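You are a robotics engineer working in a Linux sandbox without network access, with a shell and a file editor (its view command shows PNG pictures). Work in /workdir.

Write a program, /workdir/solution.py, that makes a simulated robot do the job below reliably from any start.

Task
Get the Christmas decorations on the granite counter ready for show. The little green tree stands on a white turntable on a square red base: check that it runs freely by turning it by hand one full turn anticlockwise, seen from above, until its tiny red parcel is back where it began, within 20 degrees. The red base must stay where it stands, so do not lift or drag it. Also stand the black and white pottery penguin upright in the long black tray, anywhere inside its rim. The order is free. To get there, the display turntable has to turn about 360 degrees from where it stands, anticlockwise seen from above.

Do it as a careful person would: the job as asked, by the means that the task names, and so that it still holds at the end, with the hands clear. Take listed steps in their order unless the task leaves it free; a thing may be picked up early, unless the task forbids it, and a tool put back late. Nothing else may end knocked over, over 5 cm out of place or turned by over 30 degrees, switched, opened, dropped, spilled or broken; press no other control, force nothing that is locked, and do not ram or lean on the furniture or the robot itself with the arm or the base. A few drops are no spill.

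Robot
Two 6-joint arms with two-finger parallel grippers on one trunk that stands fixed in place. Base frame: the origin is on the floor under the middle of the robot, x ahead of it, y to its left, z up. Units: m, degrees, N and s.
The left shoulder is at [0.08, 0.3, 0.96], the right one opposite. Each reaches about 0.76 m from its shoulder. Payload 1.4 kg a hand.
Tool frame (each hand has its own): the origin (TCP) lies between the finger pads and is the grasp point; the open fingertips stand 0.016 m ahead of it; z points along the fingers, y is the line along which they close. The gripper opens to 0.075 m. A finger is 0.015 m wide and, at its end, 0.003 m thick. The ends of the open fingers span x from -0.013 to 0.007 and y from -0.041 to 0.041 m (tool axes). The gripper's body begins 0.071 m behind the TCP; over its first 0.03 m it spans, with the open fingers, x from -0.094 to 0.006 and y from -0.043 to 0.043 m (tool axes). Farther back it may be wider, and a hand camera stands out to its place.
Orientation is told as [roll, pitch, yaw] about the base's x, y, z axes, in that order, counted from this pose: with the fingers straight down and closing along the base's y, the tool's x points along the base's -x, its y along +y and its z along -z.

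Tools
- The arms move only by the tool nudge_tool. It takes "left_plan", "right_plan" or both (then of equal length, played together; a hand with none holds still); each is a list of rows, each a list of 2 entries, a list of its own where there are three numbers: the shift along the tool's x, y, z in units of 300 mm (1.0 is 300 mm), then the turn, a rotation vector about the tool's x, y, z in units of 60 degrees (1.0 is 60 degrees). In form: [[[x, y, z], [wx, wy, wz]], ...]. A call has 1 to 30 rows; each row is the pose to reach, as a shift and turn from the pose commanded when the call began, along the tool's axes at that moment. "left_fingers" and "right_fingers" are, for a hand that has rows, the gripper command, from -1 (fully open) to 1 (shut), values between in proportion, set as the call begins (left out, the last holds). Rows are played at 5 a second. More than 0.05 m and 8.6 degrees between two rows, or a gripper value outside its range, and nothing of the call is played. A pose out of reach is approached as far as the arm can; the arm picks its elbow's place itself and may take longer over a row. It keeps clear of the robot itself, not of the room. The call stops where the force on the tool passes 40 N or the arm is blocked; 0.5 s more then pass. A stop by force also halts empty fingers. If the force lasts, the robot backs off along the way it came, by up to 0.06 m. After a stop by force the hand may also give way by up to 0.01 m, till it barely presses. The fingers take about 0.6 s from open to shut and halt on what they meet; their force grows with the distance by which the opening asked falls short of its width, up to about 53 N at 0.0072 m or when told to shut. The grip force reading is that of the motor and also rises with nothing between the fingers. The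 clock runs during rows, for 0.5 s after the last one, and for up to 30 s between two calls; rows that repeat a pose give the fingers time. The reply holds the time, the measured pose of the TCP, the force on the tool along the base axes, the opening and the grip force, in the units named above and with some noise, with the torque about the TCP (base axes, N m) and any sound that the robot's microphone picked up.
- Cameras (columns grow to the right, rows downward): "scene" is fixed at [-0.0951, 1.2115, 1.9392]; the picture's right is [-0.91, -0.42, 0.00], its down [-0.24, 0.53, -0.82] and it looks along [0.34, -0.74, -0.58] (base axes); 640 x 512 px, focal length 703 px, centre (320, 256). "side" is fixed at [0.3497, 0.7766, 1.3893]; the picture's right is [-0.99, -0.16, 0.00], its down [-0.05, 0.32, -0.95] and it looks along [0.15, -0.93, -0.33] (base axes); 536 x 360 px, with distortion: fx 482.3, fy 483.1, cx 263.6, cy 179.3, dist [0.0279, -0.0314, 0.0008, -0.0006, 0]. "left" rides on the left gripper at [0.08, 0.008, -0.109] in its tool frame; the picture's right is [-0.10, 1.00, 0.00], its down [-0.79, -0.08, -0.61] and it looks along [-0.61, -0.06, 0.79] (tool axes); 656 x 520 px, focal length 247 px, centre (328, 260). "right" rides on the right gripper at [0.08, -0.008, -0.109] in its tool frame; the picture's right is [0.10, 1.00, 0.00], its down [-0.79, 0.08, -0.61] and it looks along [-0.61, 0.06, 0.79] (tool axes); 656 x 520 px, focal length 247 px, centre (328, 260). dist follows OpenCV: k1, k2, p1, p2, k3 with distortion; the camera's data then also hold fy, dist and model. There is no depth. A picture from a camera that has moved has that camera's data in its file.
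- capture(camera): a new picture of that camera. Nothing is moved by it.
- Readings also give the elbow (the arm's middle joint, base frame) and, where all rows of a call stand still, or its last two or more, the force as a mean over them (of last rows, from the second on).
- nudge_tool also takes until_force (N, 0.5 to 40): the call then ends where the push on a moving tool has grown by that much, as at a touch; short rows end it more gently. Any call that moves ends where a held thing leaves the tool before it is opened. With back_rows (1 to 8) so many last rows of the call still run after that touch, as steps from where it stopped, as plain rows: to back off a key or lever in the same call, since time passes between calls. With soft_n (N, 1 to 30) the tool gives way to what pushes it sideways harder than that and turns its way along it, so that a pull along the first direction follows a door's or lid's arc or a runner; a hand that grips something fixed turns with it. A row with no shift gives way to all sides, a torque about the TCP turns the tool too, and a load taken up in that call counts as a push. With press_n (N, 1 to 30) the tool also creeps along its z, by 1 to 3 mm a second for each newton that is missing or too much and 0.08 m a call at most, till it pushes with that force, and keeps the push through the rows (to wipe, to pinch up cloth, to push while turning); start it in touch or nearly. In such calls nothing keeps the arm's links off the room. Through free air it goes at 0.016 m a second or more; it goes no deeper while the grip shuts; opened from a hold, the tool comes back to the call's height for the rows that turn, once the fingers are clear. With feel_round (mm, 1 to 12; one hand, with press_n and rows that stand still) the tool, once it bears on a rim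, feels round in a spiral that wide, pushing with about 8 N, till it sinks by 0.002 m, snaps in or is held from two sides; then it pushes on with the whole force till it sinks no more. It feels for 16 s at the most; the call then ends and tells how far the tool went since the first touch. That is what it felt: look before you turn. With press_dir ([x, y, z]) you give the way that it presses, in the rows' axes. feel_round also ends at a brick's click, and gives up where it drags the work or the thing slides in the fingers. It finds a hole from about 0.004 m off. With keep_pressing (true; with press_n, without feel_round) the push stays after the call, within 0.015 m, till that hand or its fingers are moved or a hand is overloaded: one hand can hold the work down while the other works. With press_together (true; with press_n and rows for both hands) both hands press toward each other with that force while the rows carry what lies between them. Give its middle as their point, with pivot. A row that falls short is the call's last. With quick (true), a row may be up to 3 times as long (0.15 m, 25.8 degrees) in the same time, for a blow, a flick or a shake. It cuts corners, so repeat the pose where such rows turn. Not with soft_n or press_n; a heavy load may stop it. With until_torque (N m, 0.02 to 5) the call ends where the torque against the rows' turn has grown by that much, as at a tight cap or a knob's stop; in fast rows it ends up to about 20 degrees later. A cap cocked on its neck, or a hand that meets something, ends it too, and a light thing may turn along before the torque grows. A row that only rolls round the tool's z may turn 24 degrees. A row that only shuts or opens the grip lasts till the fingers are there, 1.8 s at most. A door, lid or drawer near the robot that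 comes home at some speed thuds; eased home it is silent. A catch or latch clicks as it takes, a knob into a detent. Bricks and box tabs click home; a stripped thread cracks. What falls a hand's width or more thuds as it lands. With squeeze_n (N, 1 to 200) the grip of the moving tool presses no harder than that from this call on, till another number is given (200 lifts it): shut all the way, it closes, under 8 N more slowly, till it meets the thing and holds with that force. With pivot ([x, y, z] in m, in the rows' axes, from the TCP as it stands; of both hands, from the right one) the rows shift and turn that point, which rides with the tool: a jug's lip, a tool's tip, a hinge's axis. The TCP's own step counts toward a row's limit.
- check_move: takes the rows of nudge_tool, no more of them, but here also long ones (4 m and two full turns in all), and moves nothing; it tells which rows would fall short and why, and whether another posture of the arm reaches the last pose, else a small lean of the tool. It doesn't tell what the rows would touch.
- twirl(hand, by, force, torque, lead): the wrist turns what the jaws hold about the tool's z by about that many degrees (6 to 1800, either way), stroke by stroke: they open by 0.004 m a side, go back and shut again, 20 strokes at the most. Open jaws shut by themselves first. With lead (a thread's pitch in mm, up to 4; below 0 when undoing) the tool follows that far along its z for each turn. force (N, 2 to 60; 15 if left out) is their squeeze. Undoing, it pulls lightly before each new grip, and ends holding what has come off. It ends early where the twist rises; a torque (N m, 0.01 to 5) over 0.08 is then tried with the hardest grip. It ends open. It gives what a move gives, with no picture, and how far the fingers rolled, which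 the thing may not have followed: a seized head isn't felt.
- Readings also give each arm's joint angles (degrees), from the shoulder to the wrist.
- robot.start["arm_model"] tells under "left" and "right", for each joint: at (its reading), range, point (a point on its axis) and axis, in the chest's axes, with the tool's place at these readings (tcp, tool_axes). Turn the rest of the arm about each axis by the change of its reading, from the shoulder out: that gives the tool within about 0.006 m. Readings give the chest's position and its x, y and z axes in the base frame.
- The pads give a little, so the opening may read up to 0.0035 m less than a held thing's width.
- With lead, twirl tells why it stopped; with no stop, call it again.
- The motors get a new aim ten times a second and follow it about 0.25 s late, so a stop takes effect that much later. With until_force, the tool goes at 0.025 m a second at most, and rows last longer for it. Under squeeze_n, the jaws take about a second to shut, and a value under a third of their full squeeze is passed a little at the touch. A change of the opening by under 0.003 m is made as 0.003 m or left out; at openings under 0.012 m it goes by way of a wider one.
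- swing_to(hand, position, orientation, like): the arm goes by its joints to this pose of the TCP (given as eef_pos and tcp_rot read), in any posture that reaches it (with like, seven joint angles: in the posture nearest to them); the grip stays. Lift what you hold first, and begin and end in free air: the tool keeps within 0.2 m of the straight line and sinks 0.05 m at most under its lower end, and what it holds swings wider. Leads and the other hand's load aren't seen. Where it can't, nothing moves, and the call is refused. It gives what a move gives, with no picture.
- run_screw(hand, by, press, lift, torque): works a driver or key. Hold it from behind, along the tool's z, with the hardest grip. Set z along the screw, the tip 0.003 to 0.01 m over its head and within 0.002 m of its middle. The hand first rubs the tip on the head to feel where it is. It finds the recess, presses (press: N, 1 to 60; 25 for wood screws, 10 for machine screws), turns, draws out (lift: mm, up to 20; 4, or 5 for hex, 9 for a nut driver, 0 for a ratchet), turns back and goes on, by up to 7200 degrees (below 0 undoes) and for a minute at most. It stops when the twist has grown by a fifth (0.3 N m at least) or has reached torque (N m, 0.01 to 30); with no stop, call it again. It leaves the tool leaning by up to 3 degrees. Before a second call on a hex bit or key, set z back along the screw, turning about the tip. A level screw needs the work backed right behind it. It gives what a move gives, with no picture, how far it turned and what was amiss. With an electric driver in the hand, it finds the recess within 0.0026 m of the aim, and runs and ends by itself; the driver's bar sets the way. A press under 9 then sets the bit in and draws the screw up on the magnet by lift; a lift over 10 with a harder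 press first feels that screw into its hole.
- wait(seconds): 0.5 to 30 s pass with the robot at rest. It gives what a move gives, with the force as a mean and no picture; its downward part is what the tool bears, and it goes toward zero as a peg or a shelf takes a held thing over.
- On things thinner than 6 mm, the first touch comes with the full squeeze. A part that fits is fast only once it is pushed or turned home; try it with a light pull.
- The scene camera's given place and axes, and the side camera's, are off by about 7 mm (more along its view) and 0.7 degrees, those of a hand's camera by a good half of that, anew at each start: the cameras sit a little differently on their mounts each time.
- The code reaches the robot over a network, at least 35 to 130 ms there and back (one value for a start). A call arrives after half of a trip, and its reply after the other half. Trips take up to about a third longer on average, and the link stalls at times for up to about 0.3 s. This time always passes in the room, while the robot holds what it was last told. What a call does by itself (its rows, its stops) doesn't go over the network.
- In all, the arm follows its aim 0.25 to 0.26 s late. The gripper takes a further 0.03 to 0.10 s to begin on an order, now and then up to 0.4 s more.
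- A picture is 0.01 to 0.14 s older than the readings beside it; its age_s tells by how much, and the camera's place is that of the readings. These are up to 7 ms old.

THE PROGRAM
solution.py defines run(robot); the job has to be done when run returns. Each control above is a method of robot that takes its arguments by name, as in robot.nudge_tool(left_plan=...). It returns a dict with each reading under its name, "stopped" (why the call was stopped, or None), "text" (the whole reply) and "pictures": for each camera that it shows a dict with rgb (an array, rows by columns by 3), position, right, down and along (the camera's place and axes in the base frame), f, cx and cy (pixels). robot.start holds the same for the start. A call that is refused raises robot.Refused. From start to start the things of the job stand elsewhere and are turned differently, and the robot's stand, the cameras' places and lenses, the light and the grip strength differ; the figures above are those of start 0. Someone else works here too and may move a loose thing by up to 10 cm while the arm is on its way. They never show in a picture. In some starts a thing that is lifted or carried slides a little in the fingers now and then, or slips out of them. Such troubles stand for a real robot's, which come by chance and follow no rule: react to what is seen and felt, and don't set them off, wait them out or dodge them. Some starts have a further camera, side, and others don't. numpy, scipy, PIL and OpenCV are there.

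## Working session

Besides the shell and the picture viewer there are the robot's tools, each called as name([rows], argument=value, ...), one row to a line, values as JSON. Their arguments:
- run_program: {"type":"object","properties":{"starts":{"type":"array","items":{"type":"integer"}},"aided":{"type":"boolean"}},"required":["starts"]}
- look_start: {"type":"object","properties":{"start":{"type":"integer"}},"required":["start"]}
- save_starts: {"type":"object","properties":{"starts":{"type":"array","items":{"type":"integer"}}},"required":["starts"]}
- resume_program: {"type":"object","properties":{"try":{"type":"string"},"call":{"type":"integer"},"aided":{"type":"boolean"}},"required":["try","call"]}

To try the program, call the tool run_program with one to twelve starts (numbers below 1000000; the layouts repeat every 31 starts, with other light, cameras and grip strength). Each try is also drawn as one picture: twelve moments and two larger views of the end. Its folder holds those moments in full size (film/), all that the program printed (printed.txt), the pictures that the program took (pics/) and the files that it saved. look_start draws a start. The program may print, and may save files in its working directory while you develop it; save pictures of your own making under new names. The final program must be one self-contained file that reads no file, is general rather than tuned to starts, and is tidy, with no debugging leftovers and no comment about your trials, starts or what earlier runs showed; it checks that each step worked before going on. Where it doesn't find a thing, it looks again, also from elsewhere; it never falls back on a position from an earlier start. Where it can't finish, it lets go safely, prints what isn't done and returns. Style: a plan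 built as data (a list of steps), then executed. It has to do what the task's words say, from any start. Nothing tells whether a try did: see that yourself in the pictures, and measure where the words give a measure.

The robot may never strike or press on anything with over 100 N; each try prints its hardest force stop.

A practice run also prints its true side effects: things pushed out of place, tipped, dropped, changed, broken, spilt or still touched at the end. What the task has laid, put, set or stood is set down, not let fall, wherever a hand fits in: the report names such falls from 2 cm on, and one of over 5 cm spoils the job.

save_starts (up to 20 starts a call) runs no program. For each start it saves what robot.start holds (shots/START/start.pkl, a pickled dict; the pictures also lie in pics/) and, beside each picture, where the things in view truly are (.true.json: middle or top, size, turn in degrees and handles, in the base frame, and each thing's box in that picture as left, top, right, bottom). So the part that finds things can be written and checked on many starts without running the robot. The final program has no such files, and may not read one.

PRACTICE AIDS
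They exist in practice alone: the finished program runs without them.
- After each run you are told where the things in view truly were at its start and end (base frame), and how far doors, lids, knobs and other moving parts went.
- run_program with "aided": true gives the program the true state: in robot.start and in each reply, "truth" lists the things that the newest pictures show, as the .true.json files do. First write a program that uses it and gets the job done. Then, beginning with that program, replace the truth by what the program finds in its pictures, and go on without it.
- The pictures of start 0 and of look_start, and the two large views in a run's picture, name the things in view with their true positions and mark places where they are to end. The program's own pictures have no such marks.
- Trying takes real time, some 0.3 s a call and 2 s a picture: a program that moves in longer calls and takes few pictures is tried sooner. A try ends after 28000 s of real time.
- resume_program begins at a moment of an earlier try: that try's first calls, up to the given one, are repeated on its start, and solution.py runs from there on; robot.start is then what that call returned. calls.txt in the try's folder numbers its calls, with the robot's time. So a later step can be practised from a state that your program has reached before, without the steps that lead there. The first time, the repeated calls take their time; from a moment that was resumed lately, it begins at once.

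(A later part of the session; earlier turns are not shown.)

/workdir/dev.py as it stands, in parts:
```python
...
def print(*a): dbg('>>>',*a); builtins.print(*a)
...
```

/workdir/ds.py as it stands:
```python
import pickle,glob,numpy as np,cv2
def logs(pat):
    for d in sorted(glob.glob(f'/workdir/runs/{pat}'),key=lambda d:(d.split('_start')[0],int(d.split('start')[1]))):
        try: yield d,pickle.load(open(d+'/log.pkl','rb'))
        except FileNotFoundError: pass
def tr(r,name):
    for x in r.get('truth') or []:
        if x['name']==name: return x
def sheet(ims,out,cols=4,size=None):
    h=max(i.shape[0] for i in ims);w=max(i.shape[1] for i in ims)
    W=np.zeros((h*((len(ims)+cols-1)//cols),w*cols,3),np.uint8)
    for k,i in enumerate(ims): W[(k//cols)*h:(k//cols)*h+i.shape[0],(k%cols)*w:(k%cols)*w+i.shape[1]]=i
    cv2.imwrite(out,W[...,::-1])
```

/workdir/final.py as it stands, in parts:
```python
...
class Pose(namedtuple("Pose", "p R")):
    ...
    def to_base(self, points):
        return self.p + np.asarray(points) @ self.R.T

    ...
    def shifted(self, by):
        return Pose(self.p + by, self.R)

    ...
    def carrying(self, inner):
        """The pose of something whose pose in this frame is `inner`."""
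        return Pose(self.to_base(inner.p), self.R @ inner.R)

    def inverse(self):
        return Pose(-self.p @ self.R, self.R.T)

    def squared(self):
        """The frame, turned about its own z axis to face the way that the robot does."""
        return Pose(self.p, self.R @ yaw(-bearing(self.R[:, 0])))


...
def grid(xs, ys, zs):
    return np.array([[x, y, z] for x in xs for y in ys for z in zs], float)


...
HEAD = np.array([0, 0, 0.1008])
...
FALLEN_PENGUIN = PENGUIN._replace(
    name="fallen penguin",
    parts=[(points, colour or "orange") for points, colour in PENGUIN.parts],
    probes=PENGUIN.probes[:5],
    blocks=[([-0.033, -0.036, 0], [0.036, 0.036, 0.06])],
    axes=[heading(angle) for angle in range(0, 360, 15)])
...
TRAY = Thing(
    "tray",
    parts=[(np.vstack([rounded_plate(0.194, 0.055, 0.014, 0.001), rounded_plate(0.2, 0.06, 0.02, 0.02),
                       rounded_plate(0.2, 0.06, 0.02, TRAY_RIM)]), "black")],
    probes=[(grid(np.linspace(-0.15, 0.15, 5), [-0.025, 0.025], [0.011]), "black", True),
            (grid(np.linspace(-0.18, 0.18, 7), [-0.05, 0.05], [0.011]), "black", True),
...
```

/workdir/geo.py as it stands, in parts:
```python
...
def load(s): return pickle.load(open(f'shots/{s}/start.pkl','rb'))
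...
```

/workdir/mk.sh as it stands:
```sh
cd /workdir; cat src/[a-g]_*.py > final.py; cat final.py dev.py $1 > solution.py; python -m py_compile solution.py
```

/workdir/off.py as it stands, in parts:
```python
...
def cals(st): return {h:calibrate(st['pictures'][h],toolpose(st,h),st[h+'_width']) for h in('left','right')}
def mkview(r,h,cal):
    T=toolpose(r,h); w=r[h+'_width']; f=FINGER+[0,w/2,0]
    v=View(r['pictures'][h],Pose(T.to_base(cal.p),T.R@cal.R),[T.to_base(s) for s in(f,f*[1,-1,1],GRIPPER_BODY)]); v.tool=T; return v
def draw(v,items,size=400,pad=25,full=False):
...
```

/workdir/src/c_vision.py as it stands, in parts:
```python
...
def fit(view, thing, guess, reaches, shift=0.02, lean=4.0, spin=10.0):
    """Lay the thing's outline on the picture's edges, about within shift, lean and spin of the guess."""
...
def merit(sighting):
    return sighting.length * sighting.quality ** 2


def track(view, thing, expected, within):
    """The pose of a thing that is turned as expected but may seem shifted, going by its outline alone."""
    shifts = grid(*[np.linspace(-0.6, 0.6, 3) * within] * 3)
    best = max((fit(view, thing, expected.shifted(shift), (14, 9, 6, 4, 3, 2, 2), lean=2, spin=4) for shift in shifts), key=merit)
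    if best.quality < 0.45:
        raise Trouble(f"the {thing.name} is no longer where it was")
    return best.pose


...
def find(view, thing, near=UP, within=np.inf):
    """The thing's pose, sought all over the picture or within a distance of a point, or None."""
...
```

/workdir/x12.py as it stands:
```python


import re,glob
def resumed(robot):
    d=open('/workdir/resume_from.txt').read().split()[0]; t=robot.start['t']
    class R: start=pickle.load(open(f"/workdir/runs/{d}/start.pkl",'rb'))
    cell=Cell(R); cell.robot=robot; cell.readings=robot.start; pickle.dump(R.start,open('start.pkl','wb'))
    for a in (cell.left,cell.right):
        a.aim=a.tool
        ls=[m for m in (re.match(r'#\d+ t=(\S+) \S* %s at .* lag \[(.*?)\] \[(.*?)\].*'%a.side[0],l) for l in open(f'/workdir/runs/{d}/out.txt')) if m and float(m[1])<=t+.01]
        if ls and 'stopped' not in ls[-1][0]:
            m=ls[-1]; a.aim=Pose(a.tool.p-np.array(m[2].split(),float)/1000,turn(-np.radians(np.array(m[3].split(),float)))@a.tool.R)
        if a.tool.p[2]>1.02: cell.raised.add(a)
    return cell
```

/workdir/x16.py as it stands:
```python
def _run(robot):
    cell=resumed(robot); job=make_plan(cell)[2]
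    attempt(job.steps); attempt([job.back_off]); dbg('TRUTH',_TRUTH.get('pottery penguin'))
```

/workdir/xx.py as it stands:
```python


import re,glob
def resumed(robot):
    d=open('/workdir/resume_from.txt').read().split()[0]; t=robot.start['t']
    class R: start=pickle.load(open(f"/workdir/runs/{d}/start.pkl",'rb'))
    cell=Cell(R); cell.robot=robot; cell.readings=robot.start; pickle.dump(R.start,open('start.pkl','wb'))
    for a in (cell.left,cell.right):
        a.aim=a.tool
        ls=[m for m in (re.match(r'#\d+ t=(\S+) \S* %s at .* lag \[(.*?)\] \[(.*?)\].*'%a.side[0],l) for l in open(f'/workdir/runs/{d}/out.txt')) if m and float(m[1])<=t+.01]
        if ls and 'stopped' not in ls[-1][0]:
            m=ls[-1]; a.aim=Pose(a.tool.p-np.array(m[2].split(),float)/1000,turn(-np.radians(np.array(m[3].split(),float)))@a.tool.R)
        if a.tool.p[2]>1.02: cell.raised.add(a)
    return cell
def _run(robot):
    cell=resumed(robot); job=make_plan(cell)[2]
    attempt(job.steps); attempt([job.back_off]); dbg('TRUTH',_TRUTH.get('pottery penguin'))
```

```bash
cd /workdir && ls runs/053_start9 runs/053_start9/pics | head -80; cat runs/053_start9/calls.txt | cut -c1-150 | tail -30; cat x15.py
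```

```text
runs/053_start9:
calls.txt
film
film.png
log.pkl
out.txt
pics
printed.txt
solution.py
start.pkl

runs/053_start9/pics:
000_left.json
000_left.png
000_right.json
000_right.png
000_scene.json
000_scene.png
000_side.json
000_side.png
004_right.json
004_right.png
007_right.json
007_right.png
010_right.json
010_right.png
013_right.json
013_right.png
020_right.json
020_right.png
023_right.json
023_right.png
026_right.json
026_right.png
029_right.json
029_right.png
031_right.json
031_right.png
034_right.json
034_right.png
036_right.json
036_right.png
039_right.json
039_right.png
041_right.json
041_right.png
050_right.json
050_right.png
060_right.json
060_right.png
062_right.json
062_right.png
064_right.json
064_right.png
069_left.json
069_left.png
072_left.json
072_left.png
074_left.json
074_left.png
28 83.5 s capture
29 87.9 s nudge_tool
30 87.9 s capture
31 91.4 s nudge_tool
32 93.2 s nudge_tool
33 95.0 s nudge_tool
34 96.8 s nudge_tool
35 98.5 s nudge_tool
36 100.3 s nudge_tool
37 100.4 s capture
38 102.6 s nudge_tool
39 104.8 s nudge_tool
40 108.7 s nudge_tool
41 111.3 s nudge_tool
42 113.5 s nudge_tool
43 116.7 s nudge_tool
44 116.8 s capture
45 119.4 s nudge_tool
46 119.5 s capture
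47 122.3 s nudge_tool
48 122.4 s capture
49 125.9 s nudge_tool
50 128.3 s nudge_tool
51 131.3 s nudge_tool
52 131.4 s capture
53 134.1 s nudge_tool
54 134.1 s capture
55 137.2 s nudge_tool
56 137.2 s capture
57 140.9 s nudge_tool


def _topple(self):
    """dev only: knock the penguin over to have something to practise on"""
    arm=self.arm; rng=np.random.default_rng(int(1e4*abs(arm.tool.p[1]))+int(self.cell.readings['t']*10))
    mode=rng.integers(0,4); az=self.grasp.azimuth
    arm.set_fingers(0.075); self.in_hand=None; t=arm.tool
    if mode<2:
        s=1 if mode else -1
        arm.move(t.shifted(0.006*UP+0.075*heading(az+s*rng.uniform(80,100))),pace=0.02)
    else:
        arm.move(t.shifted(0.01*UP-0.05*heading(az)),pace=0.02); arm.set_fingers(0.02)
        arm.move(arm.within_reach(t.shifted(0.01*UP+0.035*heading(az+rng.uniform(-20,20)))),pace=0.02)
    arm.move(arm.within_reach(arm.aim.shifted(0.05*UP-0.04*heading(az)),0.1)); self.close_by=False
    dbg('TOPPLE mode',mode)
def _tour(self):
    for arm in (self.cell.right,self.cell.left):
        for L in self.cell.lookouts(arm):
            self.cell.bring(arm,L); arm.look()
    dbg('TRUTH',_TRUTH.get('pottery penguin'))
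Penguin.topple=_topple; Penguin.tour=_tour
_plan=make_plan
def make_plan(cell):
    j=_plan(cell)[1]; p=j.steps[0].__self__
    return [j._replace(steps=j.steps[:7]+[p.topple,p.tour],tries=2)]
```

```bash
cd /workdir && echo 053_start9 > resume_from.txt && cat x12.py x16.py > xx.py && sh mk.sh xx.py && tail -5 runs/053_start9/out.txt | cut -c1-260
```

```text
#51 t=131.3 bring l at [0.3799 0.2402 1.1428] dip 43 az -5 lag [-0.1  0.2 -7.2] [-0.2  1.6 -0.1] F [0.2, 1.1, -1.7] w 0.0 g 44.6 el 88.5 
#53 t=134.1 bring l at [0.4011 0.1207 1.1688] dip 41 az -20 lag [ 1.1  0.7 -1.2] [ 0.1 -0.1  0.3] F [-2.0, 2.1, -5.4] w 0.0 g 44.2 el 70.8 
#55 t=137.2 bring l at [0.4014 0.2998 1.1211] dip 41 az 10 lag [ 1.4 -0.2  1.1] [ 0.   0.3 -0.5] F [0.2, -0.2, 1.0] w 0.0 g 44.1 el 94.4 
TRUTH {'name': 'pottery penguin', 'centre': [0.586, -0.126, 0.977], 'size': [0.082, 0.067, 0.121], 'yaw': -79.0, 'tilt': 81, 'foot_top_z': [0.915, 1.038]}
#57 t=140.9 withdraw/park_all/park l at [0.3117 0.2686 1.0025] dip 79 az 1 lag [ 1.7 -1.4  2.5] [ 0.3 -0.9 -0.2] F [-0.1, 0.1, 0.1] w 0.0 g 44.9 el 102.7 
```

resume_program(try="053_start9", call=57, aided=true)

```text
start 9: the program ran to its end; ended at 240 s after 27 calls; force stops 0; side effects: penguin figurine tipped; picture: runs/054_start9/film.png
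truly, at the start (base frame, m): display turntable middle [0.55, 0.152, 1.014], turned to 0.0 degrees (shut 0.0, open 360.0); pottery penguin middle [0.686, -0.08, 0.994], turned -147.0 degrees; black tray top [0.55, -0.162, 0.938], turned -90.0 degrees; turning display switch middle [0.545, 0.216, 0.958], slid to 0.0 (shut 0.0, open 0.01); long black tray middle [0.55, -0.162, 0.945], turned -90.0 degrees; turning tree display middle [0.55, 0.153, 0.959], turned -90.0 degrees; tall cookie tin middle [0.6, 0.398, 1.048], turned -90.0 degrees; left stocking holder middle [0.245, -0.69, 0.893], turned -90.0 degrees; stocking loop middle [0.21, -0.691, 0.844], turned -91.0 degrees; cookie tin lid middle [0.6, 0.398, 1.155], turned -90.0 degrees; near cupboard right door middle [0.493, -0.27, 0.509], turned to 0.0 degrees (shut 0.0, open 88.0); near cupboard left door middle [0.493, 0.248, 0.509], turned to 0.0 degrees (shut 0.0, open 88.0)
truly, at the end (base frame, m): display turntable middle [0.55, 0.152, 1.014], turned to 0.0 degrees (shut 0.0, open 360.0); pottery penguin middle [0.586, -0.126, 0.977], turned -79.0 degrees; black tray top [0.55, -0.162, 0.938], turned -90.0 degrees; turning display switch middle [0.545, 0.216, 0.958], slid to 0.0 (shut 0.0, open 0.01); long black tray middle [0.55, -0.162, 0.945], turned -90.0 degrees; turning tree display middle [0.55, 0.153, 0.959], turned -90.0 degrees; tall cookie tin middle [0.6, 0.398, 1.048], turned -90.0 degrees; cookie tin lid middle [0.6, 0.398, 1.155], turned -90.0 degrees
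truly, parts that move: display turntable turns from 0 (shut) to 360 (open) degrees: 0 at the start, 0 to 0 on the way, 0 at the end; turning display switch slides from 0 (shut) to 10 (open) mm: 0 at the start, 0 to 0 on the way, 0 at the end; near cupboard right door turns from 0 (shut) to 88 (open) degrees: 0 at the start, 0 to 0 on the way, 0 at the end; near cupboard left door turns from 0 (shut) to 88 (open) degrees: 0 at the start, 0 to 0 on the way, 0 at the end
Approach: the fallen penguin is no longer where it was.
```

```bash
cd /workdir && cut -c1-260 runs/054_start9/out.txt; ls runs/054_start9/pics
```

```text
#1 t=142.9 survey/views/bring r at [ 0.3111 -0.2098  1.0024] dip 79 az -1 lag [1.1 0.2 2.4] [-0.2 -0.7  0.3] F [-0.9, 0.3, 0.0] w 0.0 g 44.5 el 99.8 
#2 t=145.9 survey/views/bring r at [ 0.3785 -0.1703  1.1442] dip 42 az 12 lag [-1.5 -0.3 -5.8] [-0.3  1.3  0.1] F [0.3, -0.6, -0.5] w 0.0 g 44.5 el 85.1 
    find tray: [ 0.5442 -0.1512  0.9214] tilt 4 q 0.80 l 0.64 | true [0.55, -0.162, 0.945] -90.0 0
    find fallen penguin: NONE | true None None None
#4 t=152.7 survey/views/bring r at [ 0.399  -0.0494  1.1709] dip 41 az 25 lag [-1.   0.6  0.9] [ 0.1 -0.2 -0.1] F [-2.2, -2.4, -4.2] w 0.0 g 44.5 el 60.1 
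    find tray: [0.5773 0.4774 1.0041] tilt 5 q 0.44 l 0.21 | true [0.55, -0.162, 0.945] -90.0 0
    find fallen penguin: NONE | true None None None
#6 t=159.8 survey/views/bring r at [ 0.4121 -0.1775  1.1194] dip 42 az 0 lag [ 2.1  2.5 -0.6] [-0.2  0.6  0.6] F [2.7, 2.0, 2.1] w 0.0 g 44.7 el 87.7 
    find tray: [ 0.5464 -0.1536  0.9224] tilt 4 q 0.80 l 0.82 | true [0.55, -0.162, 0.945] -90.0 0
    find fallen penguin: NONE | true None None None
#8 t=169.9 survey/views/bring/park r at [ 0.3124 -0.2098  1.0021] dip 79 az -0 lag [2.4 0.2 2.1] [-0.1 -0.8  0.5] F [0.9, 0.8, 1.2] w 0.0 g 44.2 el 99.7 
#9 t=171.7 survey/views/bring l at [0.3106 0.2689 1.0018] dip 79 az 1 lag [ 0.6 -1.1  1.8] [ 0.3 -0.5 -0.2] F [-0.9, -0.5, -0.4] w 0.0 g 44.4 el 102.8 
#10 t=174.7 survey/views/bring l at [0.3794 0.2389 1.1458] dip 42 az -5 lag [-0.6 -1.1 -4.2] [-0.4  1.2  0.2] F [-1.6, 1.3, -4.5] w 0.0 g 44.9 el 88.1 
    find tray: [ 0.5573 -0.1533  0.9777] tilt 3 q 0.73 l 0.34 | true [0.55, -0.162, 0.945] -90.0 0
    find fallen penguin: [ 0.5488 -0.1632  1.0007] tilt 81 q 0.75 l 0.72 | true None None None
#12 t=180.7 survey/views/bring l at [0.4009 0.122  1.1692] dip 41 az -20 lag [ 0.9  2.  -0.8] [ 0.  -0.1  0.2] F [-2.2, 2.2, -3.8] w 0.0 g 44.4 el 70.7 
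    find tray: [ 0.5592 -0.1831  0.9663] tilt 4 q 0.80 l 0.66 | true [0.55, -0.162, 0.945] -90.0 0
    find fallen penguin: [ 0.5403 -0.17    0.995 ] tilt 82 q 0.77 l 0.61 | true None None None
#14 t=186.5 survey/views/bring l at [0.4007 0.2991 1.1207] dip 41 az 10 lag [ 0.7 -0.9  0.7] [ 0.1  0.3 -0.2] F [3.0, -0.3, 3.3] w 0.0 g 44.1 el 94.7 
    find tray: NONE | true [0.55, -0.162, 0.945] -90.0 0
    find tree display: [0.5601 0.1418 0.9533] tilt 5 q 0.96 l 0.83 tier in tool [ -53.  -173.   120.6] | true [0.55, 0.153, 0.959] -90.0 0
    GRASP right az 30 dip 43 short 0.012 gaps [ 18. 162.   8. 113. 228.  57.] sides (0.0375, 0.0375) penguin [ 0.5488 -0.1632  1.0007] yaw 210 place [ 0.5571 -0.1465  0.9814] post None
#16 t=203.7 survey/seek/views/bring/park l at [0.312  0.2696 1.0048] dip 79 az 1 lag [ 2.  -0.4  4.8] [ 0.3 -0.8 -0.1] F [-0.3, -0.5, 1.9] w 0.0 g 44.6 el 101.9 
#17 t=205.4 survey/seek/views/bring r at [ 0.3118 -0.2101  1.0009] dip 79 az -1 lag [ 1.8 -0.1  0.9] [-0.2 -0.6  0.3] F [-0.9, 0.9, 0.4] w 0.0 g 44.4 el 99.9 
#18 t=208.6 survey/seek/views/bring r at [ 0.3978 -0.1764  1.1989] dip 41 az 10 lag [-1.8  1.5 -0.6] [ 0.3  0.1 -0.2] F [-0.4, -0.1, -0.1] w 0.0 g 44.6 el 62.4 
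    find tray: [ 0.5435 -0.1516  0.9221] tilt 4 q 0.81 l 0.39 | true [0.55, -0.162, 0.945] -90.0 0
    track c [ 0.5873 -0.113   0.9565] moved [-4. 29.  5.] axis 24 tilt 80 q 0.66 head in tool [ 22.7  38.1 333.3] | true [0.586, -0.126, 0.977] 81
    find tree display: [0.5344 0.1666 0.9301] tilt 3 q 0.96 l 0.59 tier in tool [-20.8 308.2 242. ] | true [0.55, 0.153, 0.959] -90.0 0
    GRASP right az 24 dip 52 short 0.006 gaps [ 11. 147.  89.  11. 112. 209. 147.  56.] sides (0.0375, 0.0375) penguin [ 0.5331 -0.1366  0.9463] yaw 212 place [ 0.5426 -0.1171  0.9272] post [ 0.142 -0.116 -0.03 ]
#20 t=220.1 approach r at [ 0.5597 -0.1251  1.0563] dip 51 az 24 lag [-1.6  1.2  4.4] [ 0.2 -0.7 -0.4] F [0.8, 0.9, 1.1] w 0.0751 g 0.0 el 42.8 
    track c [ 0.5845 -0.1271  0.969 ] moved [ -3. -15.  12.] axis 23 tilt 81 q 0.53 head in tool [  3.1 -12.7 102. ] | true [0.586, -0.126, 0.977] 81
#22 t=224.1 approach r at [ 0.5785 -0.1289  1.0348] dip 51 az 24 lag [-1.8  2.4  3.1] [-0.2 -0.4 -0.2] F [-5.6, -2.2, -3.2] w 0.0751 g 0.0 el 39.5 
    track c [ 0.5836 -0.1292  0.9708] moved [-1. -2.  1.] axis 23 tilt 81 q 0.49 head in tool [ 1.1 -3.3 73.2] | true [0.586, -0.126, 0.977] 81
#24 t=228.6 approach r at [ 0.5943 -0.1242  1.0132] dip 51 az 24 lag [-2.5  1.2  3.4] [-0.2 -0.3  0.1] F [-4.4, -1.3, -1.1] w 0.0751 g 0.0 el 38.0 
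    track NONE
>>> Approach: the fallen penguin is no longer where it was.
#26 t=235.3 withdraw/let_go r at [ 0.5394 -0.1484  1.0696] dip 51 az 24 lag [ 0.6  1.1 -4.5] [-0.2  0.7 -0.5] F [6.2, 2.3, 3.1] w 0.0751 g 0.0 el 50.0 
#27 t=239.9 withdraw/park_all/park r at [ 0.3117 -0.2078  1.002 ] dip 79 az 0 lag [1.7 2.2 2. ] [ 0.  -0.8  0.3] F [-1.1, 1.0, 0.8] w 0.0751 g 0.1 el 99.8 
TRUTH {'name': 'pottery penguin', 'centre': [0.586, -0.126, 0.977], 'size': [0.082, 0.067, 0.121], 'yaw': -79.0, 'tilt': 81, 'foot_top_z': [0.915, 1.038]}
080_right.json
080_right.png
083_right.json
083_right.png
085_right.json
085_right.png
090_left.json
090_left.png
093_left.json
093_left.png
095_left.json
095_left.png
100_right.json
100_right.png
103_right.json
103_right.png
105_right.json
105_right.png
107_right.json
107_right.png
```

```bash
cd /workdir && python -c "
import cv2,numpy as np
ims=[cv2.imread(f'runs/054_start9/pics/{n}_right.png') for n in ('100','103','105','107')]
cv2.imwrite('/tmp/m.png',np.vstack([np.hstack(ims[:2]),np.hstack(ims[2:])]))"; cat off.py | head -50
```

```text
import sys,time
from ds import *
exec(''.join(open(f'/workdir/src/{n}.py').read() for n in('a_geometry','b_things','c_vision')))
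np.set_printoptions(precision=4,suppress=True,linewidth=170)
def toolpose(r,h): return Pose(np.array(r[h+'_eef_pos']),tool_axes(r[h+'_tcp_rot']))
def cals(st): return {h:calibrate(st['pictures'][h],toolpose(st,h),st[h+'_width']) for h in('left','right')}
def mkview(r,h,cal):
    T=toolpose(r,h); w=r[h+'_width']; f=FINGER+[0,w/2,0]
    v=View(r['pictures'][h],Pose(T.to_base(cal.p),T.R@cal.R),[T.to_base(s) for s in(f,f*[1,-1,1],GRIPPER_BODY)]); v.tool=T; return v
def draw(v,items,size=400,pad=25,full=False):
    U=[v.project(p.to_base(s)) for th,p in items if p is not None for _,s,_ in outline(v,th,p)]
    U=np.vstack(U) if U else np.array([[0,0],[656,520.]])
    c=(U.min(0)+U.max(0))/2; h=(U.max(0)-U.min(0)).max()/2+pad
    if full: c=np.array([328,260]);h=328
    k=size/2/h
    im=cv2.warpAffine(v.rgb,np.array([[k,0,size/2-k*c[0]],[0,k,size/2-k*c[1]]]),(size,size),flags=cv2.INTER_LINEAR)
    im=(255*(np.clip(im,0,255)/255)**.7).astype(np.uint8)
    for u in U: cv2.circle(im,tuple(np.round((u-c)*k+size/2).astype(int)),1 if k>1.5 else 0,(0,255,255),-1)
    return np.ascontiguousarray(im[::-1,::-1])
NAMES={'tree display':'turning tree display','penguin':'pottery penguin','tray':'long black tray'}
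```

View /tmp/m.png

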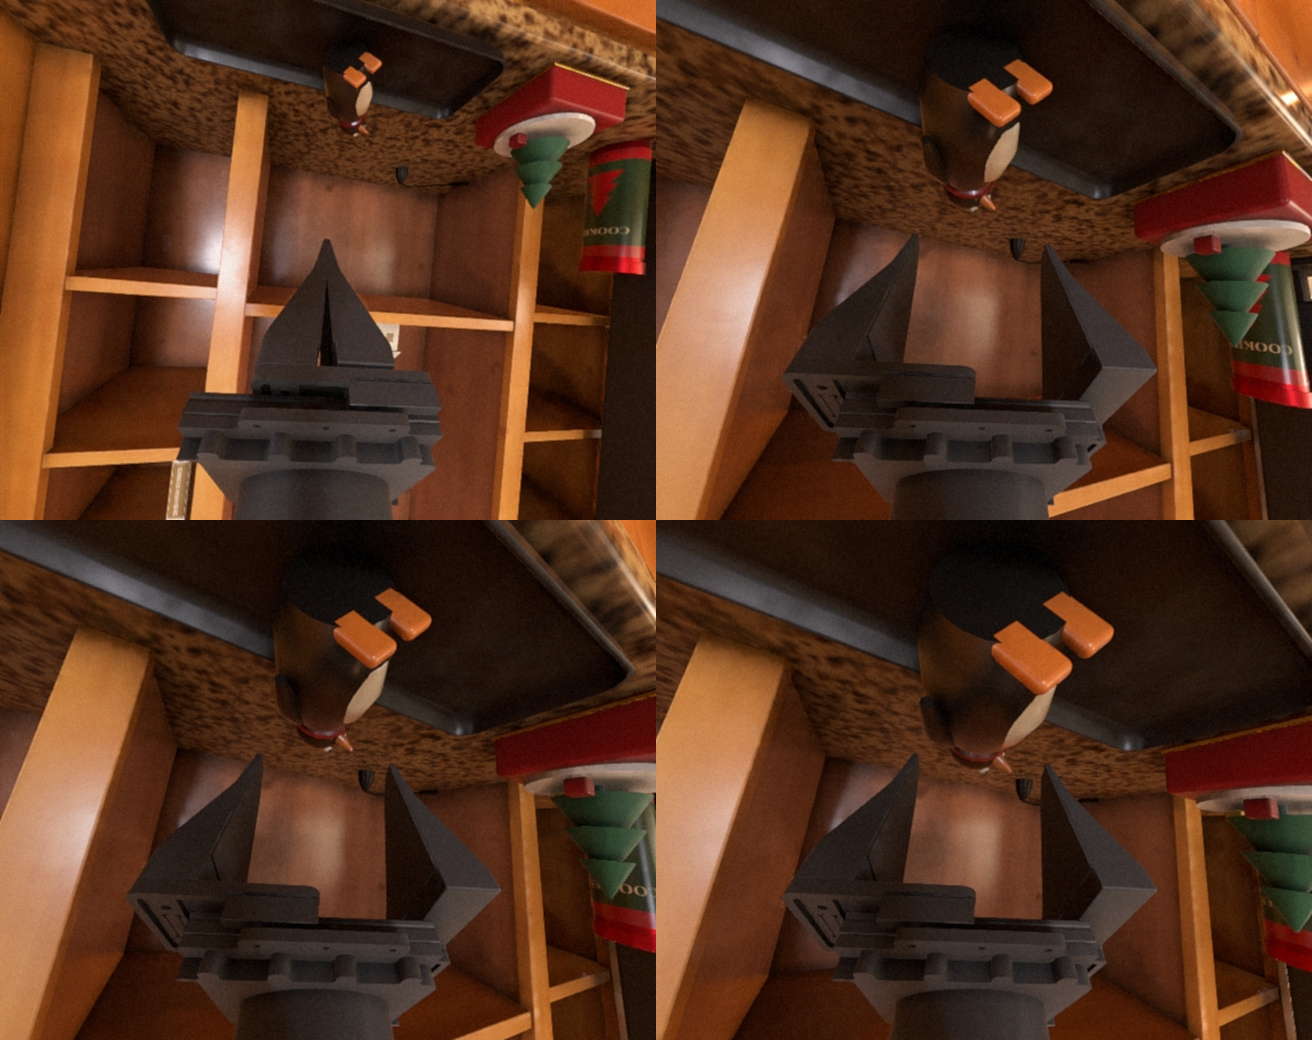

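```bash
cd /workdir && cat > f3.py <<'E'
import sys,pickle
from off import *
d=sys.argv[1]
L=pickle.load(open(f'runs/{d}/log.pkl','rb')); cal=cals(pickle.load(open(f'runs/{d}/start.pkl','rb')))
pose=None; ims=[]
best=[]
for step,h,r,n in L:
    v=mkview(r,h,cal[h])
    if 'views' in step and 'seek' not in step:
        t=find(v,TRAY); p=t and find(v,FALLEN_PENGUIN,t.p,0.18)
        if p: best.append((merit(fit(v,FALLEN_PENGUIN,p,(2,))),p,t))
        continue
    if pose is None:
        _,p,t=max(best,key=lambda s:s[0]); t2=find(v,TRAY)
        pose=t2.squared().carrying(t.squared().inverse().carrying(p))
    shifts = grid(*[np.linspace(-0.6, 0.6, 3) * 0.025] * 3)
    S=sorted((fit(v, FALLEN_PENGUIN, pose.shifted(s), (14, 9, 6, 4, 3, 2, 2), lean=2, spin=4) for s in shifts), key=merit)[::-1]
    print(n,step,[(round(s.quality,2),round(merit(s),1),(1000*(s.pose.to_base(HEAD)-pose.to_base(HEAD))).round().tolist()) for s in S[:27:5]])
    pose=S[0].pose; ims.append(draw(v,[(FALLEN_PENGUIN,pose)]))
while len(ims)%3: ims.append(ims[0]*0)
cv2.imwrite('/tmp/m.png',np.vstack([np.hstack(ims[i:i+3]) for i in range(0,len(ims),3)])[...,::-1])
E
python f3.py 054_start9
```

```text
19 survey/seek/views [(np.float64(0.66), np.float64(28.0), [-4.0, 29.0, 5.0]), (np.float64(0.64), np.float64(25.8), [-8.0, 27.0, 7.0]), (np.float64(0.18), np.float64(2.1), [-6.0, 9.0, 17.0]), (np.float64(0.15), np.float64(1.6), [-28.0, 4.0, -2.0]), (np.float64(0.13), np.float64(1.2), [15.0, 9.0, 4.0]), (np.float64(0.09), np.float64(0.5), [-17.0, -18.0, 8.0])]
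21 approach/look [(np.float64(0.52), np.float64(17.6), [-3.0, -15.0, 12.0]), (np.float64(0.49), np.float64(15.1), [-1.0, -14.0, 12.0]), (np.float64(0.31), np.float64(5.7), [12.0, -8.0, 3.0]), (np.float64(0.12), np.float64(1.0), [-12.0, -19.0, 3.0]), (np.float64(0.11), np.float64(0.7), [-18.0, -20.0, -8.0]), (np.float64(0.07), np.float64(0.3), [2.0, 21.0, -10.0])]
23 approach/look [(np.float64(0.49), np.float64(14.9), [-1.0, -2.0, 2.0]), (np.float64(0.41), np.float64(10.2), [4.0, 1.0, -0.0]), (np.float64(0.2), np.float64(2.1), [19.0, 5.0, 5.0]), (np.float64(0.15), np.float64(1.3), [-8.0, -3.0, -6.0]), (np.float64(0.14), np.float64(1.0), [18.0, 15.0, 7.0]), (np.float64(0.07), np.float64(0.3), [-19.0, 11.0, -0.0])]
25 approach/look [(np.float64(0.43), np.float64(11.2), [2.0, -1.0, 0.0]), (np.float64(0.26), np.float64(3.7), [15.0, 5.0, -5.0]), (np.float64(0.17), np.float64(1.5), [20.0, 1.0, 4.0]), (np.float64(0.12), np.float64(0.8), [-10.0, 1.0, -15.0]), (np.float64(0.11), np.float64(0.6), [11.0, 13.0, 14.0]), (np.float64(0.05), np.float64(0.2), [1.0, -23.0, -14.0])]
```

View /tmp/m.png

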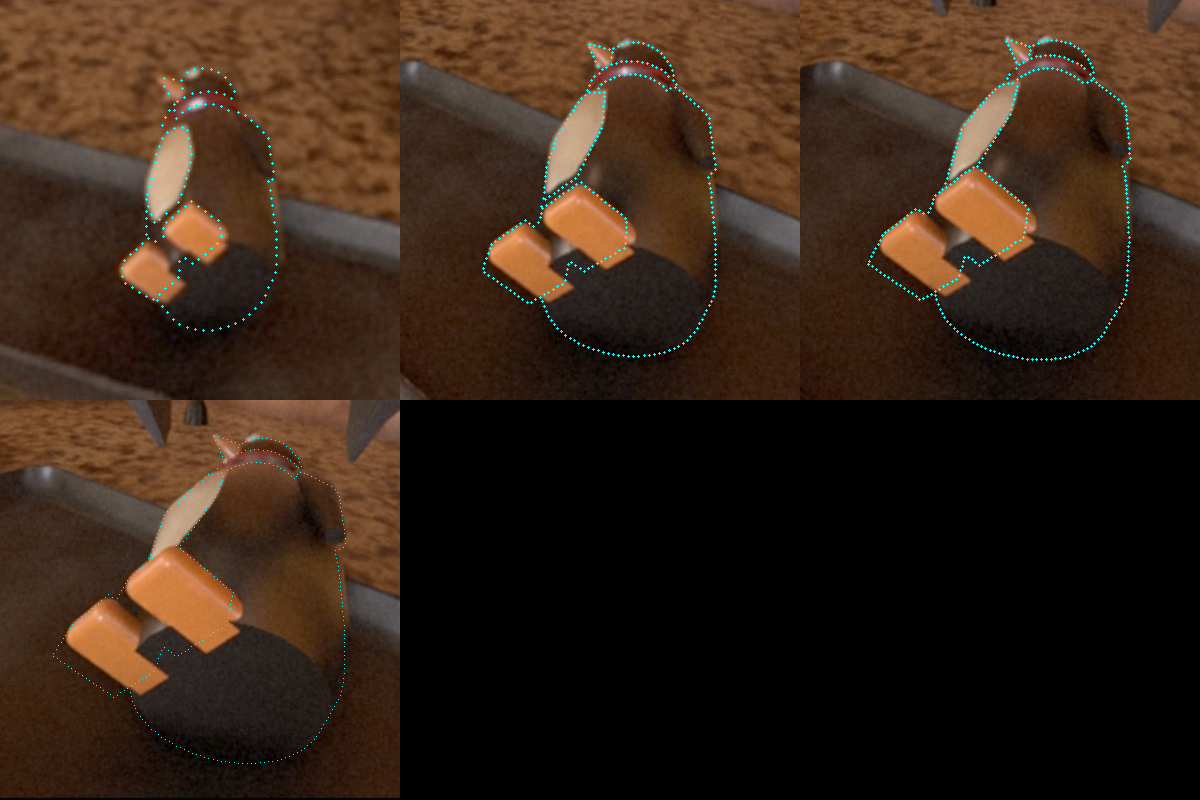

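```bash
cd /workdir && cat > f4.py <<'E'
import sys,pickle
from off import *
d='054_start9'
L=pickle.load(open(f'runs/{d}/log.pkl','rb')); cal=cals(pickle.load(open(f'runs/{d}/start.pkl','rb')))
pose=None; best=[]; V=[]
for step,h,r,n in L:
    v=mkview(r,h,cal[h])
    if 'views' in step and 'seek' not in step:
        t=find(v,TRAY); p=t and find(v,FALLEN_PENGUIN,t.p,0.18)
        if p: best.append((merit(fit(v,FALLEN_PENGUIN,p,(2,))),p,t)); V.append((v,p))
        continue
    if pose is None:
        _,p,t=max(best,key=lambda s:s[0]); t2=find(v,TRAY)
        pose=t2.squared().carrying(t.squared().inverse().carrying(p))
    shifts = grid(*[np.linspace(-0.6, 0.6, 3) * 0.025] * 3)
    pose=max((fit(v, FALLEN_PENGUIN, pose.shifted(s), (14, 9, 6, 4, 3, 2, 2), lean=2, spin=4) for s in shifts), key=merit).pose
    V.append((v,pose))
def model(x):
    F=grid(x[0:2],x[2:4],x[4:6]); P=list(FALLEN_PENGUIN.parts); P[6]=(F,'orange'); P[7]=(F*[1,-1,1],'orange')
    return FALLEN_PENGUIN._replace(parts=P)
def score(x): 
    T=model(x); return np.mean([fit(v,T,p,(6,4,3,2,2)).quality for v,p in V])
x=np.array([0.018,0.036,0.004,0.02,0,0.008]); s=score(x); print(s)
for step in (0.002,0.002,0.001,0.001,0.0005):
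    for i in range(6):
        for sg in (1,-1):
            y=x.copy(); y[i]+=sg*step; t=score(y)
            if t>s: x,s=y,t; break
    print(x,s)
T=model(x); ims=[draw(v,[(T,fit(v,T,p,(6,4,3,2,2)).pose)]) for v,p in V]
while len(ims)%3: ims.append(ims[0]*0)
cv2.imwrite('/tmp/m.png',np.vstack([np.hstack(ims[i:i+3]) for i in range(0,len(ims),3)])[...,::-1])
E
python f4.py
```

```text
0.6116977505222271
[0.016 0.036 0.004 0.02  0.002 0.006] 0.6524639609934697
[0.014 0.036 0.006 0.02  0.002 0.006] 0.6628864961294453
[0.015 0.036 0.005 0.02  0.002 0.006] 0.6826300923980644
[0.014 0.036 0.005 0.02  0.002 0.006] 0.6843240787617423
[0.014 0.036 0.005 0.02  0.002 0.006] 0.6843240787617423
```

View /tmp/m.png

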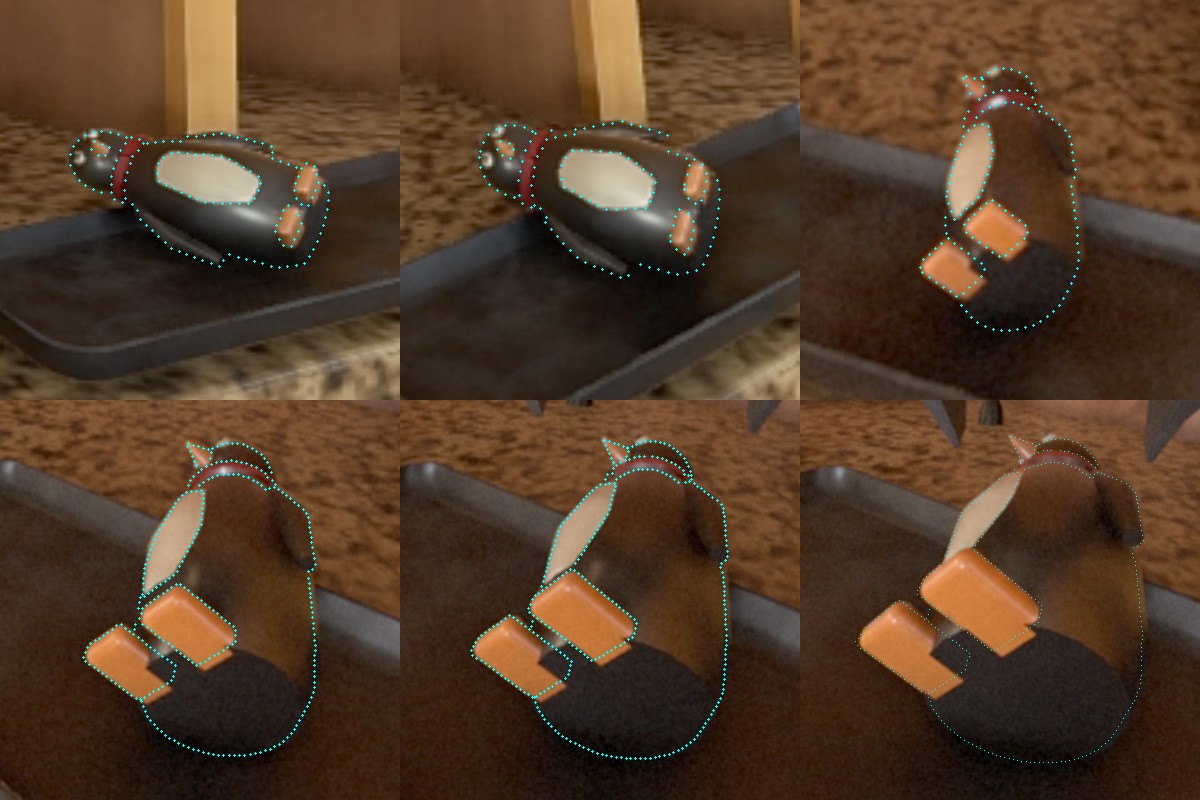

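```bash
cd /workdir && sed -i 's/^FOOT = .*/FOOT = grid([0.014, 0.036], [0.005, 0.02], [0.0015, 0.0065])/' src/b_things.py && sed -i 's/if best.quality < 0.45:/if best.quality < 0.33:/' src/c_vision.py && sh mk.sh xx.py
```

```text
(no output)
```

resume_program(try="053_start9", call=57, aided=true)

```text
start 9: the program ran to its end; ended at 291 s after 48 calls; force stops 0; side effects: none; picture: runs/055_start9/film.png
truly, at the start (base frame, m): display turntable middle [0.55, 0.152, 1.014], turned to 0.0 degrees (shut 0.0, open 360.0); pottery penguin middle [0.686, -0.08, 0.994], turned -147.0 degrees; black tray top [0.55, -0.162, 0.938], turned -90.0 degrees; turning display switch middle [0.545, 0.216, 0.958], slid to 0.0 (shut 0.0, open 0.01); long black tray middle [0.55, -0.162, 0.945], turned -90.0 degrees; turning tree display middle [0.55, 0.153, 0.959], turned -90.0 degrees; tall cookie tin middle [0.6, 0.398, 1.048], turned -90.0 degrees; left stocking holder middle [0.245, -0.69, 0.893], turned -90.0 degrees; stocking loop middle [0.21, -0.691, 0.844], turned -91.0 degrees; cookie tin lid middle [0.6, 0.398, 1.155], turned -90.0 degrees; near cupboard right door middle [0.493, -0.27, 0.509], turned to 0.0 degrees (shut 0.0, open 88.0); near cupboard left door middle [0.493, 0.248, 0.509], turned to 0.0 degrees (shut 0.0, open 88.0)
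truly, at the end (base frame, m): display turntable middle [0.55, 0.152, 1.014], turned to 0.0 degrees (shut 0.0, open 360.0); pottery penguin middle [0.543, -0.13, 0.998], turned -121.0 degrees; turning display switch middle [0.545, 0.216, 0.958], slid to 0.0 (shut 0.0, open 0.01); long black tray middle [0.55, -0.162, 0.945], turned -90.0 degrees; turning tree display middle [0.55, 0.153, 0.959], turned -90.0 degrees; tall cookie tin middle [0.6, 0.398, 1.048], turned -90.0 degrees; cookie tin lid middle [0.6, 0.398, 1.155], turned -90.0 degrees
truly, parts that move: display turntable turns from 0 (shut) to 360 (open) degrees: 0 at the start, 0 to 0 on the way, 0 at the end; turning display switch slides from 0 (shut) to 10 (open) mm: 0 at the start, 0 to 0 on the way, 0 at the end; near cupboard right door turns from 0 (shut) to 88 (open) degrees: 0 at the start, 0 to 0 on the way, 0 at the end; near cupboard left door turns from 0 (shut) to 88 (open) degrees: 0 at the start, 0 to 0 on the way, 0 at the end
The penguin stands in the tray, 7 mm from its middle line.
```

```bash
cd /workdir && cut -c1-260 runs/055_start9/out.txt | sed -n '/approach/,$p'
```

```text
#20 t=217.0 approach r at [ 0.554  -0.1184  1.0571] dip 51 az 18 lag [-1.6  1.1  3.3] [ 0.3 -0.6 -0.3] F [-5.3, -2.1, -2.1] w 0.0751 g 0.1 el 44.6 
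    track c [ 0.5869 -0.1257  0.9665] moved [  3. -13.   7.] axis 23 tilt 82 q 0.62 head in tool [  1.4 -14.1 109.3] | true [0.586, -0.126, 0.977] 81
#22 t=222.1 approach r at [ 0.5799 -0.1233  1.0321] dip 51 az 18 lag [-1.9  1.8  2.9] [-0.  -0.2 -0.2] F [-5.6, -2.1, -2.6] w 0.0751 g 0.1 el 40.0 
    track c [ 0.5875 -0.1283  0.9684] moved [ 1. -3.  2.] axis 22 tilt 82 q 0.59 head in tool [ 0.7 -4.2 73.7] | true [0.586, -0.126, 0.977] 81
#24 t=226.5 approach r at [ 0.5994 -0.1213  1.01  ] dip 51 az 18 lag [-0.7  1.8  2.8] [ 0.2 -0.3 -0.3] F [-7.0, -3.0, -3.0] w 0.0751 g 0.0 el 36.4 
    track c [ 0.5881 -0.1297  0.9694] moved [ 1. -1.  1.] axis 22 tilt 81 q 0.50 head in tool [ 0.9 -1.3 43.8] | true [0.586, -0.126, 0.977] 81
#26 t=232.4 reach_head r at [ 0.6197 -0.1153  0.9808] dip 51 az 18 lag [-1.6  0.9  4.4] [ 0.1 -0.4  0.1] F [-6.9, -2.6, -2.0] w 0.0751 g 0.0 el 31.2 
    track c [ 0.5883 -0.1322  0.9708] moved [ 0. -3.  1.] axis 22 tilt 82 q 0.39 head in tool [-1.  -3.9  6.6] | true [0.586, -0.126, 0.977] 81
#28 t=238.9 grip r at [ 0.6217 -0.115   0.9764] dip 51 az 18 lag [ 0.4  1.2 -0. ] [-0.2 -0.3 -0. ] F [4.8, 2.0, 1.7] w 0.0418 g 11.8 el 30.8 
    follow penguin: NONE | true [0.585, -0.124, 0.977] -76.0 81
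#30 t=245.4 lift r at [ 0.5419 -0.1316  1.0838] dip 35 az 12 lag [ -2.9  -1.2 -21.1] [-1.6  4.   0.6] F [5.1, 1.5, 0.8] w 0.0415 g 11.4 el 78.0 
#31 t=250.4 lift r at [ 0.5384 -0.131   1.08  ] dip 17 az 11 lag [ -2.8   0.7 -27.7] [-1.5  4.7  0.1] F [4.1, 0.9, 0.3] w 0.0415 g 12.0 el 106.4 
#32 t=255.3 lift r at [ 0.5357 -0.1338  1.0838] dip -3 az 11 lag [ -0.8   0.1 -20. ] [-1.4  3.9  0.2] F [0.1, -0.3, 0.2] w 0.0415 g 11.4 el 125.7 
#33 t=260.4 lift r at [ 0.5401 -0.1313  1.0767] dip 17 az 12 lag [ -6.   -0.6 -21.6] [-1.7  3.2  0.2] F [-3.9, -0.6, -4.1] w 0.0415 g 11.2 el 106.6 
    follow penguin: [ 0.5419 -0.1323  0.977 ] tilt 1 q 0.77 l 0.46 yaw -119 head in tool [-1.7  0.4  1.9] | true [0.534, -0.129, 1.044] -121.0 3
#35 t=262.7 carry/bring_foot r at [ 0.5466 -0.1334  1.0767] dip 16 az 11 lag [ -7.   -0.6 -22.4] [-1.5  3.9  0.2] F [-3.6, -2.0, -4.2] w 0.0415 g 11.5 el 105.5 
    follow penguin: [ 0.5488 -0.1343  0.9771] tilt 1 q 0.78 l 0.47 yaw -119 head in tool [-1.7  0.2  1.9] | true [0.541, -0.131, 1.043] -121.0 3
#37 t=266.5 set_down r at [ 0.5446 -0.1328  1.0392] dip 17 az 11 lag [ -6.2  -0.4 -15.4] [-1.3  3.2  0.2] F [-0.9, -0.2, -0.7] w 0.0415 g 11.2 el 112.3 
#38 t=268.2 set_down/lower r at [ 0.5449 -0.1332  1.0346] dip 17 az 11 lag [ -5.9  -0.8 -15. ] [-1.3  3.4  0.2] F [0.2, -0.8, 0.6] w 0.0415 g 10.8 el 112.8 
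#39 t=270.0 set_down/lower r at [ 0.5461 -0.1326  1.033 ] dip 16 az 11 lag [ -4.7  -0.2 -11.6] [-1.2  2.9  0.1] F [0.7, 0.2, 0.0] w 0.0415 g 11.3 el 113.4 
#40 t=271.8 set_down/lower r at [ 0.5471 -0.1324  1.0323] dip 15 az 11 lag [-3.7  0.  -7.3] [-0.8  2.   0.1] F [0.2, 0.0, 2.2] w 0.0415 g 11.7 el 114.3 
#41 t=273.6 set_down/lower r at [ 0.5485 -0.1319  1.0321] dip 15 az 11 lag [-2.3  0.5 -2.5] [-0.4  1.1  0.1] F [-0.5, 0.4, 1.3] w 0.0415 g 11.6 el 114.9 
#42 t=275.3 set_down/lower r at [ 0.5482 -0.131   1.0321] dip 14 az 12 lag [-0.3  0.9  0. ] [ 0.1 -0.2  0.1] F [-0.8, -0.8, 0.4] w 0.0415 g 11.9 el 115.1 
    follow penguin: [ 0.5489 -0.1316  0.933 ] tilt 1 q 0.64 l 0.37 yaw -119 head in tool [-2.2  0.7  1.9] | true [0.542, -0.13, 1.0] -121.0 2
#44 t=277.5 let_go r at [ 0.5483 -0.1311  1.0321] dip 14 az 11 lag [-0.2  0.8  0. ] [ 0.1 -0.2 -0. ] F [-0.9, -0.5, -0.6] w 0.0745 g 0.0 el 115.1 
#45 t=281.5 let_go r at [ 0.4875 -0.1439  1.0895] dip 14 az 11 lag [2.7 0.3 2.3] [-0.2 -0.8  0.1] F [1.0, -0.4, -0.2] w 0.0745 g 0.0 el 118.3 
#46 t=285.6 check_tray/seek/views/bring r at [ 0.3791 -0.1698  1.1492] dip 41 az 12 lag [-0.9  0.2 -0.8] [-0.3 -0.3  0.1] F [-1.1, -2.2, -2.3] w 0.0165 g 0.0 el 85.4 
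    find penguin: [ 0.5405 -0.1189  0.9219] tilt 5 q 0.88 l 0.74 yaw -118 head in tool [-18.9  13.2 215.8] | true [0.543, -0.13, 0.998] -121.0 0
    find tray: [ 0.5439 -0.1502  0.9213] tilt 4 q 0.82 l 0.55 | true [0.55, -0.162, 0.945] -90.0 0
>>> The penguin stands in the tray, 7 mm from its middle line.
#48 t=291.2 withdraw/park_all/park r at [ 0.3114 -0.2109  1.0028] dip 79 az -1 lag [ 1.4 -0.9  2.8] [-0.2 -1.   0.5] F [-0.3, 0.4, -0.1] w 0.0 g 19.6 el 99.9 
TRUTH {'name': 'pottery penguin', 'centre': [0.543, -0.13, 0.998], 'size': [0.082, 0.067, 0.121], 'yaw': -121.0, 'tilt': 0, 'foot_top_z': [0.938, 1.059]}
```

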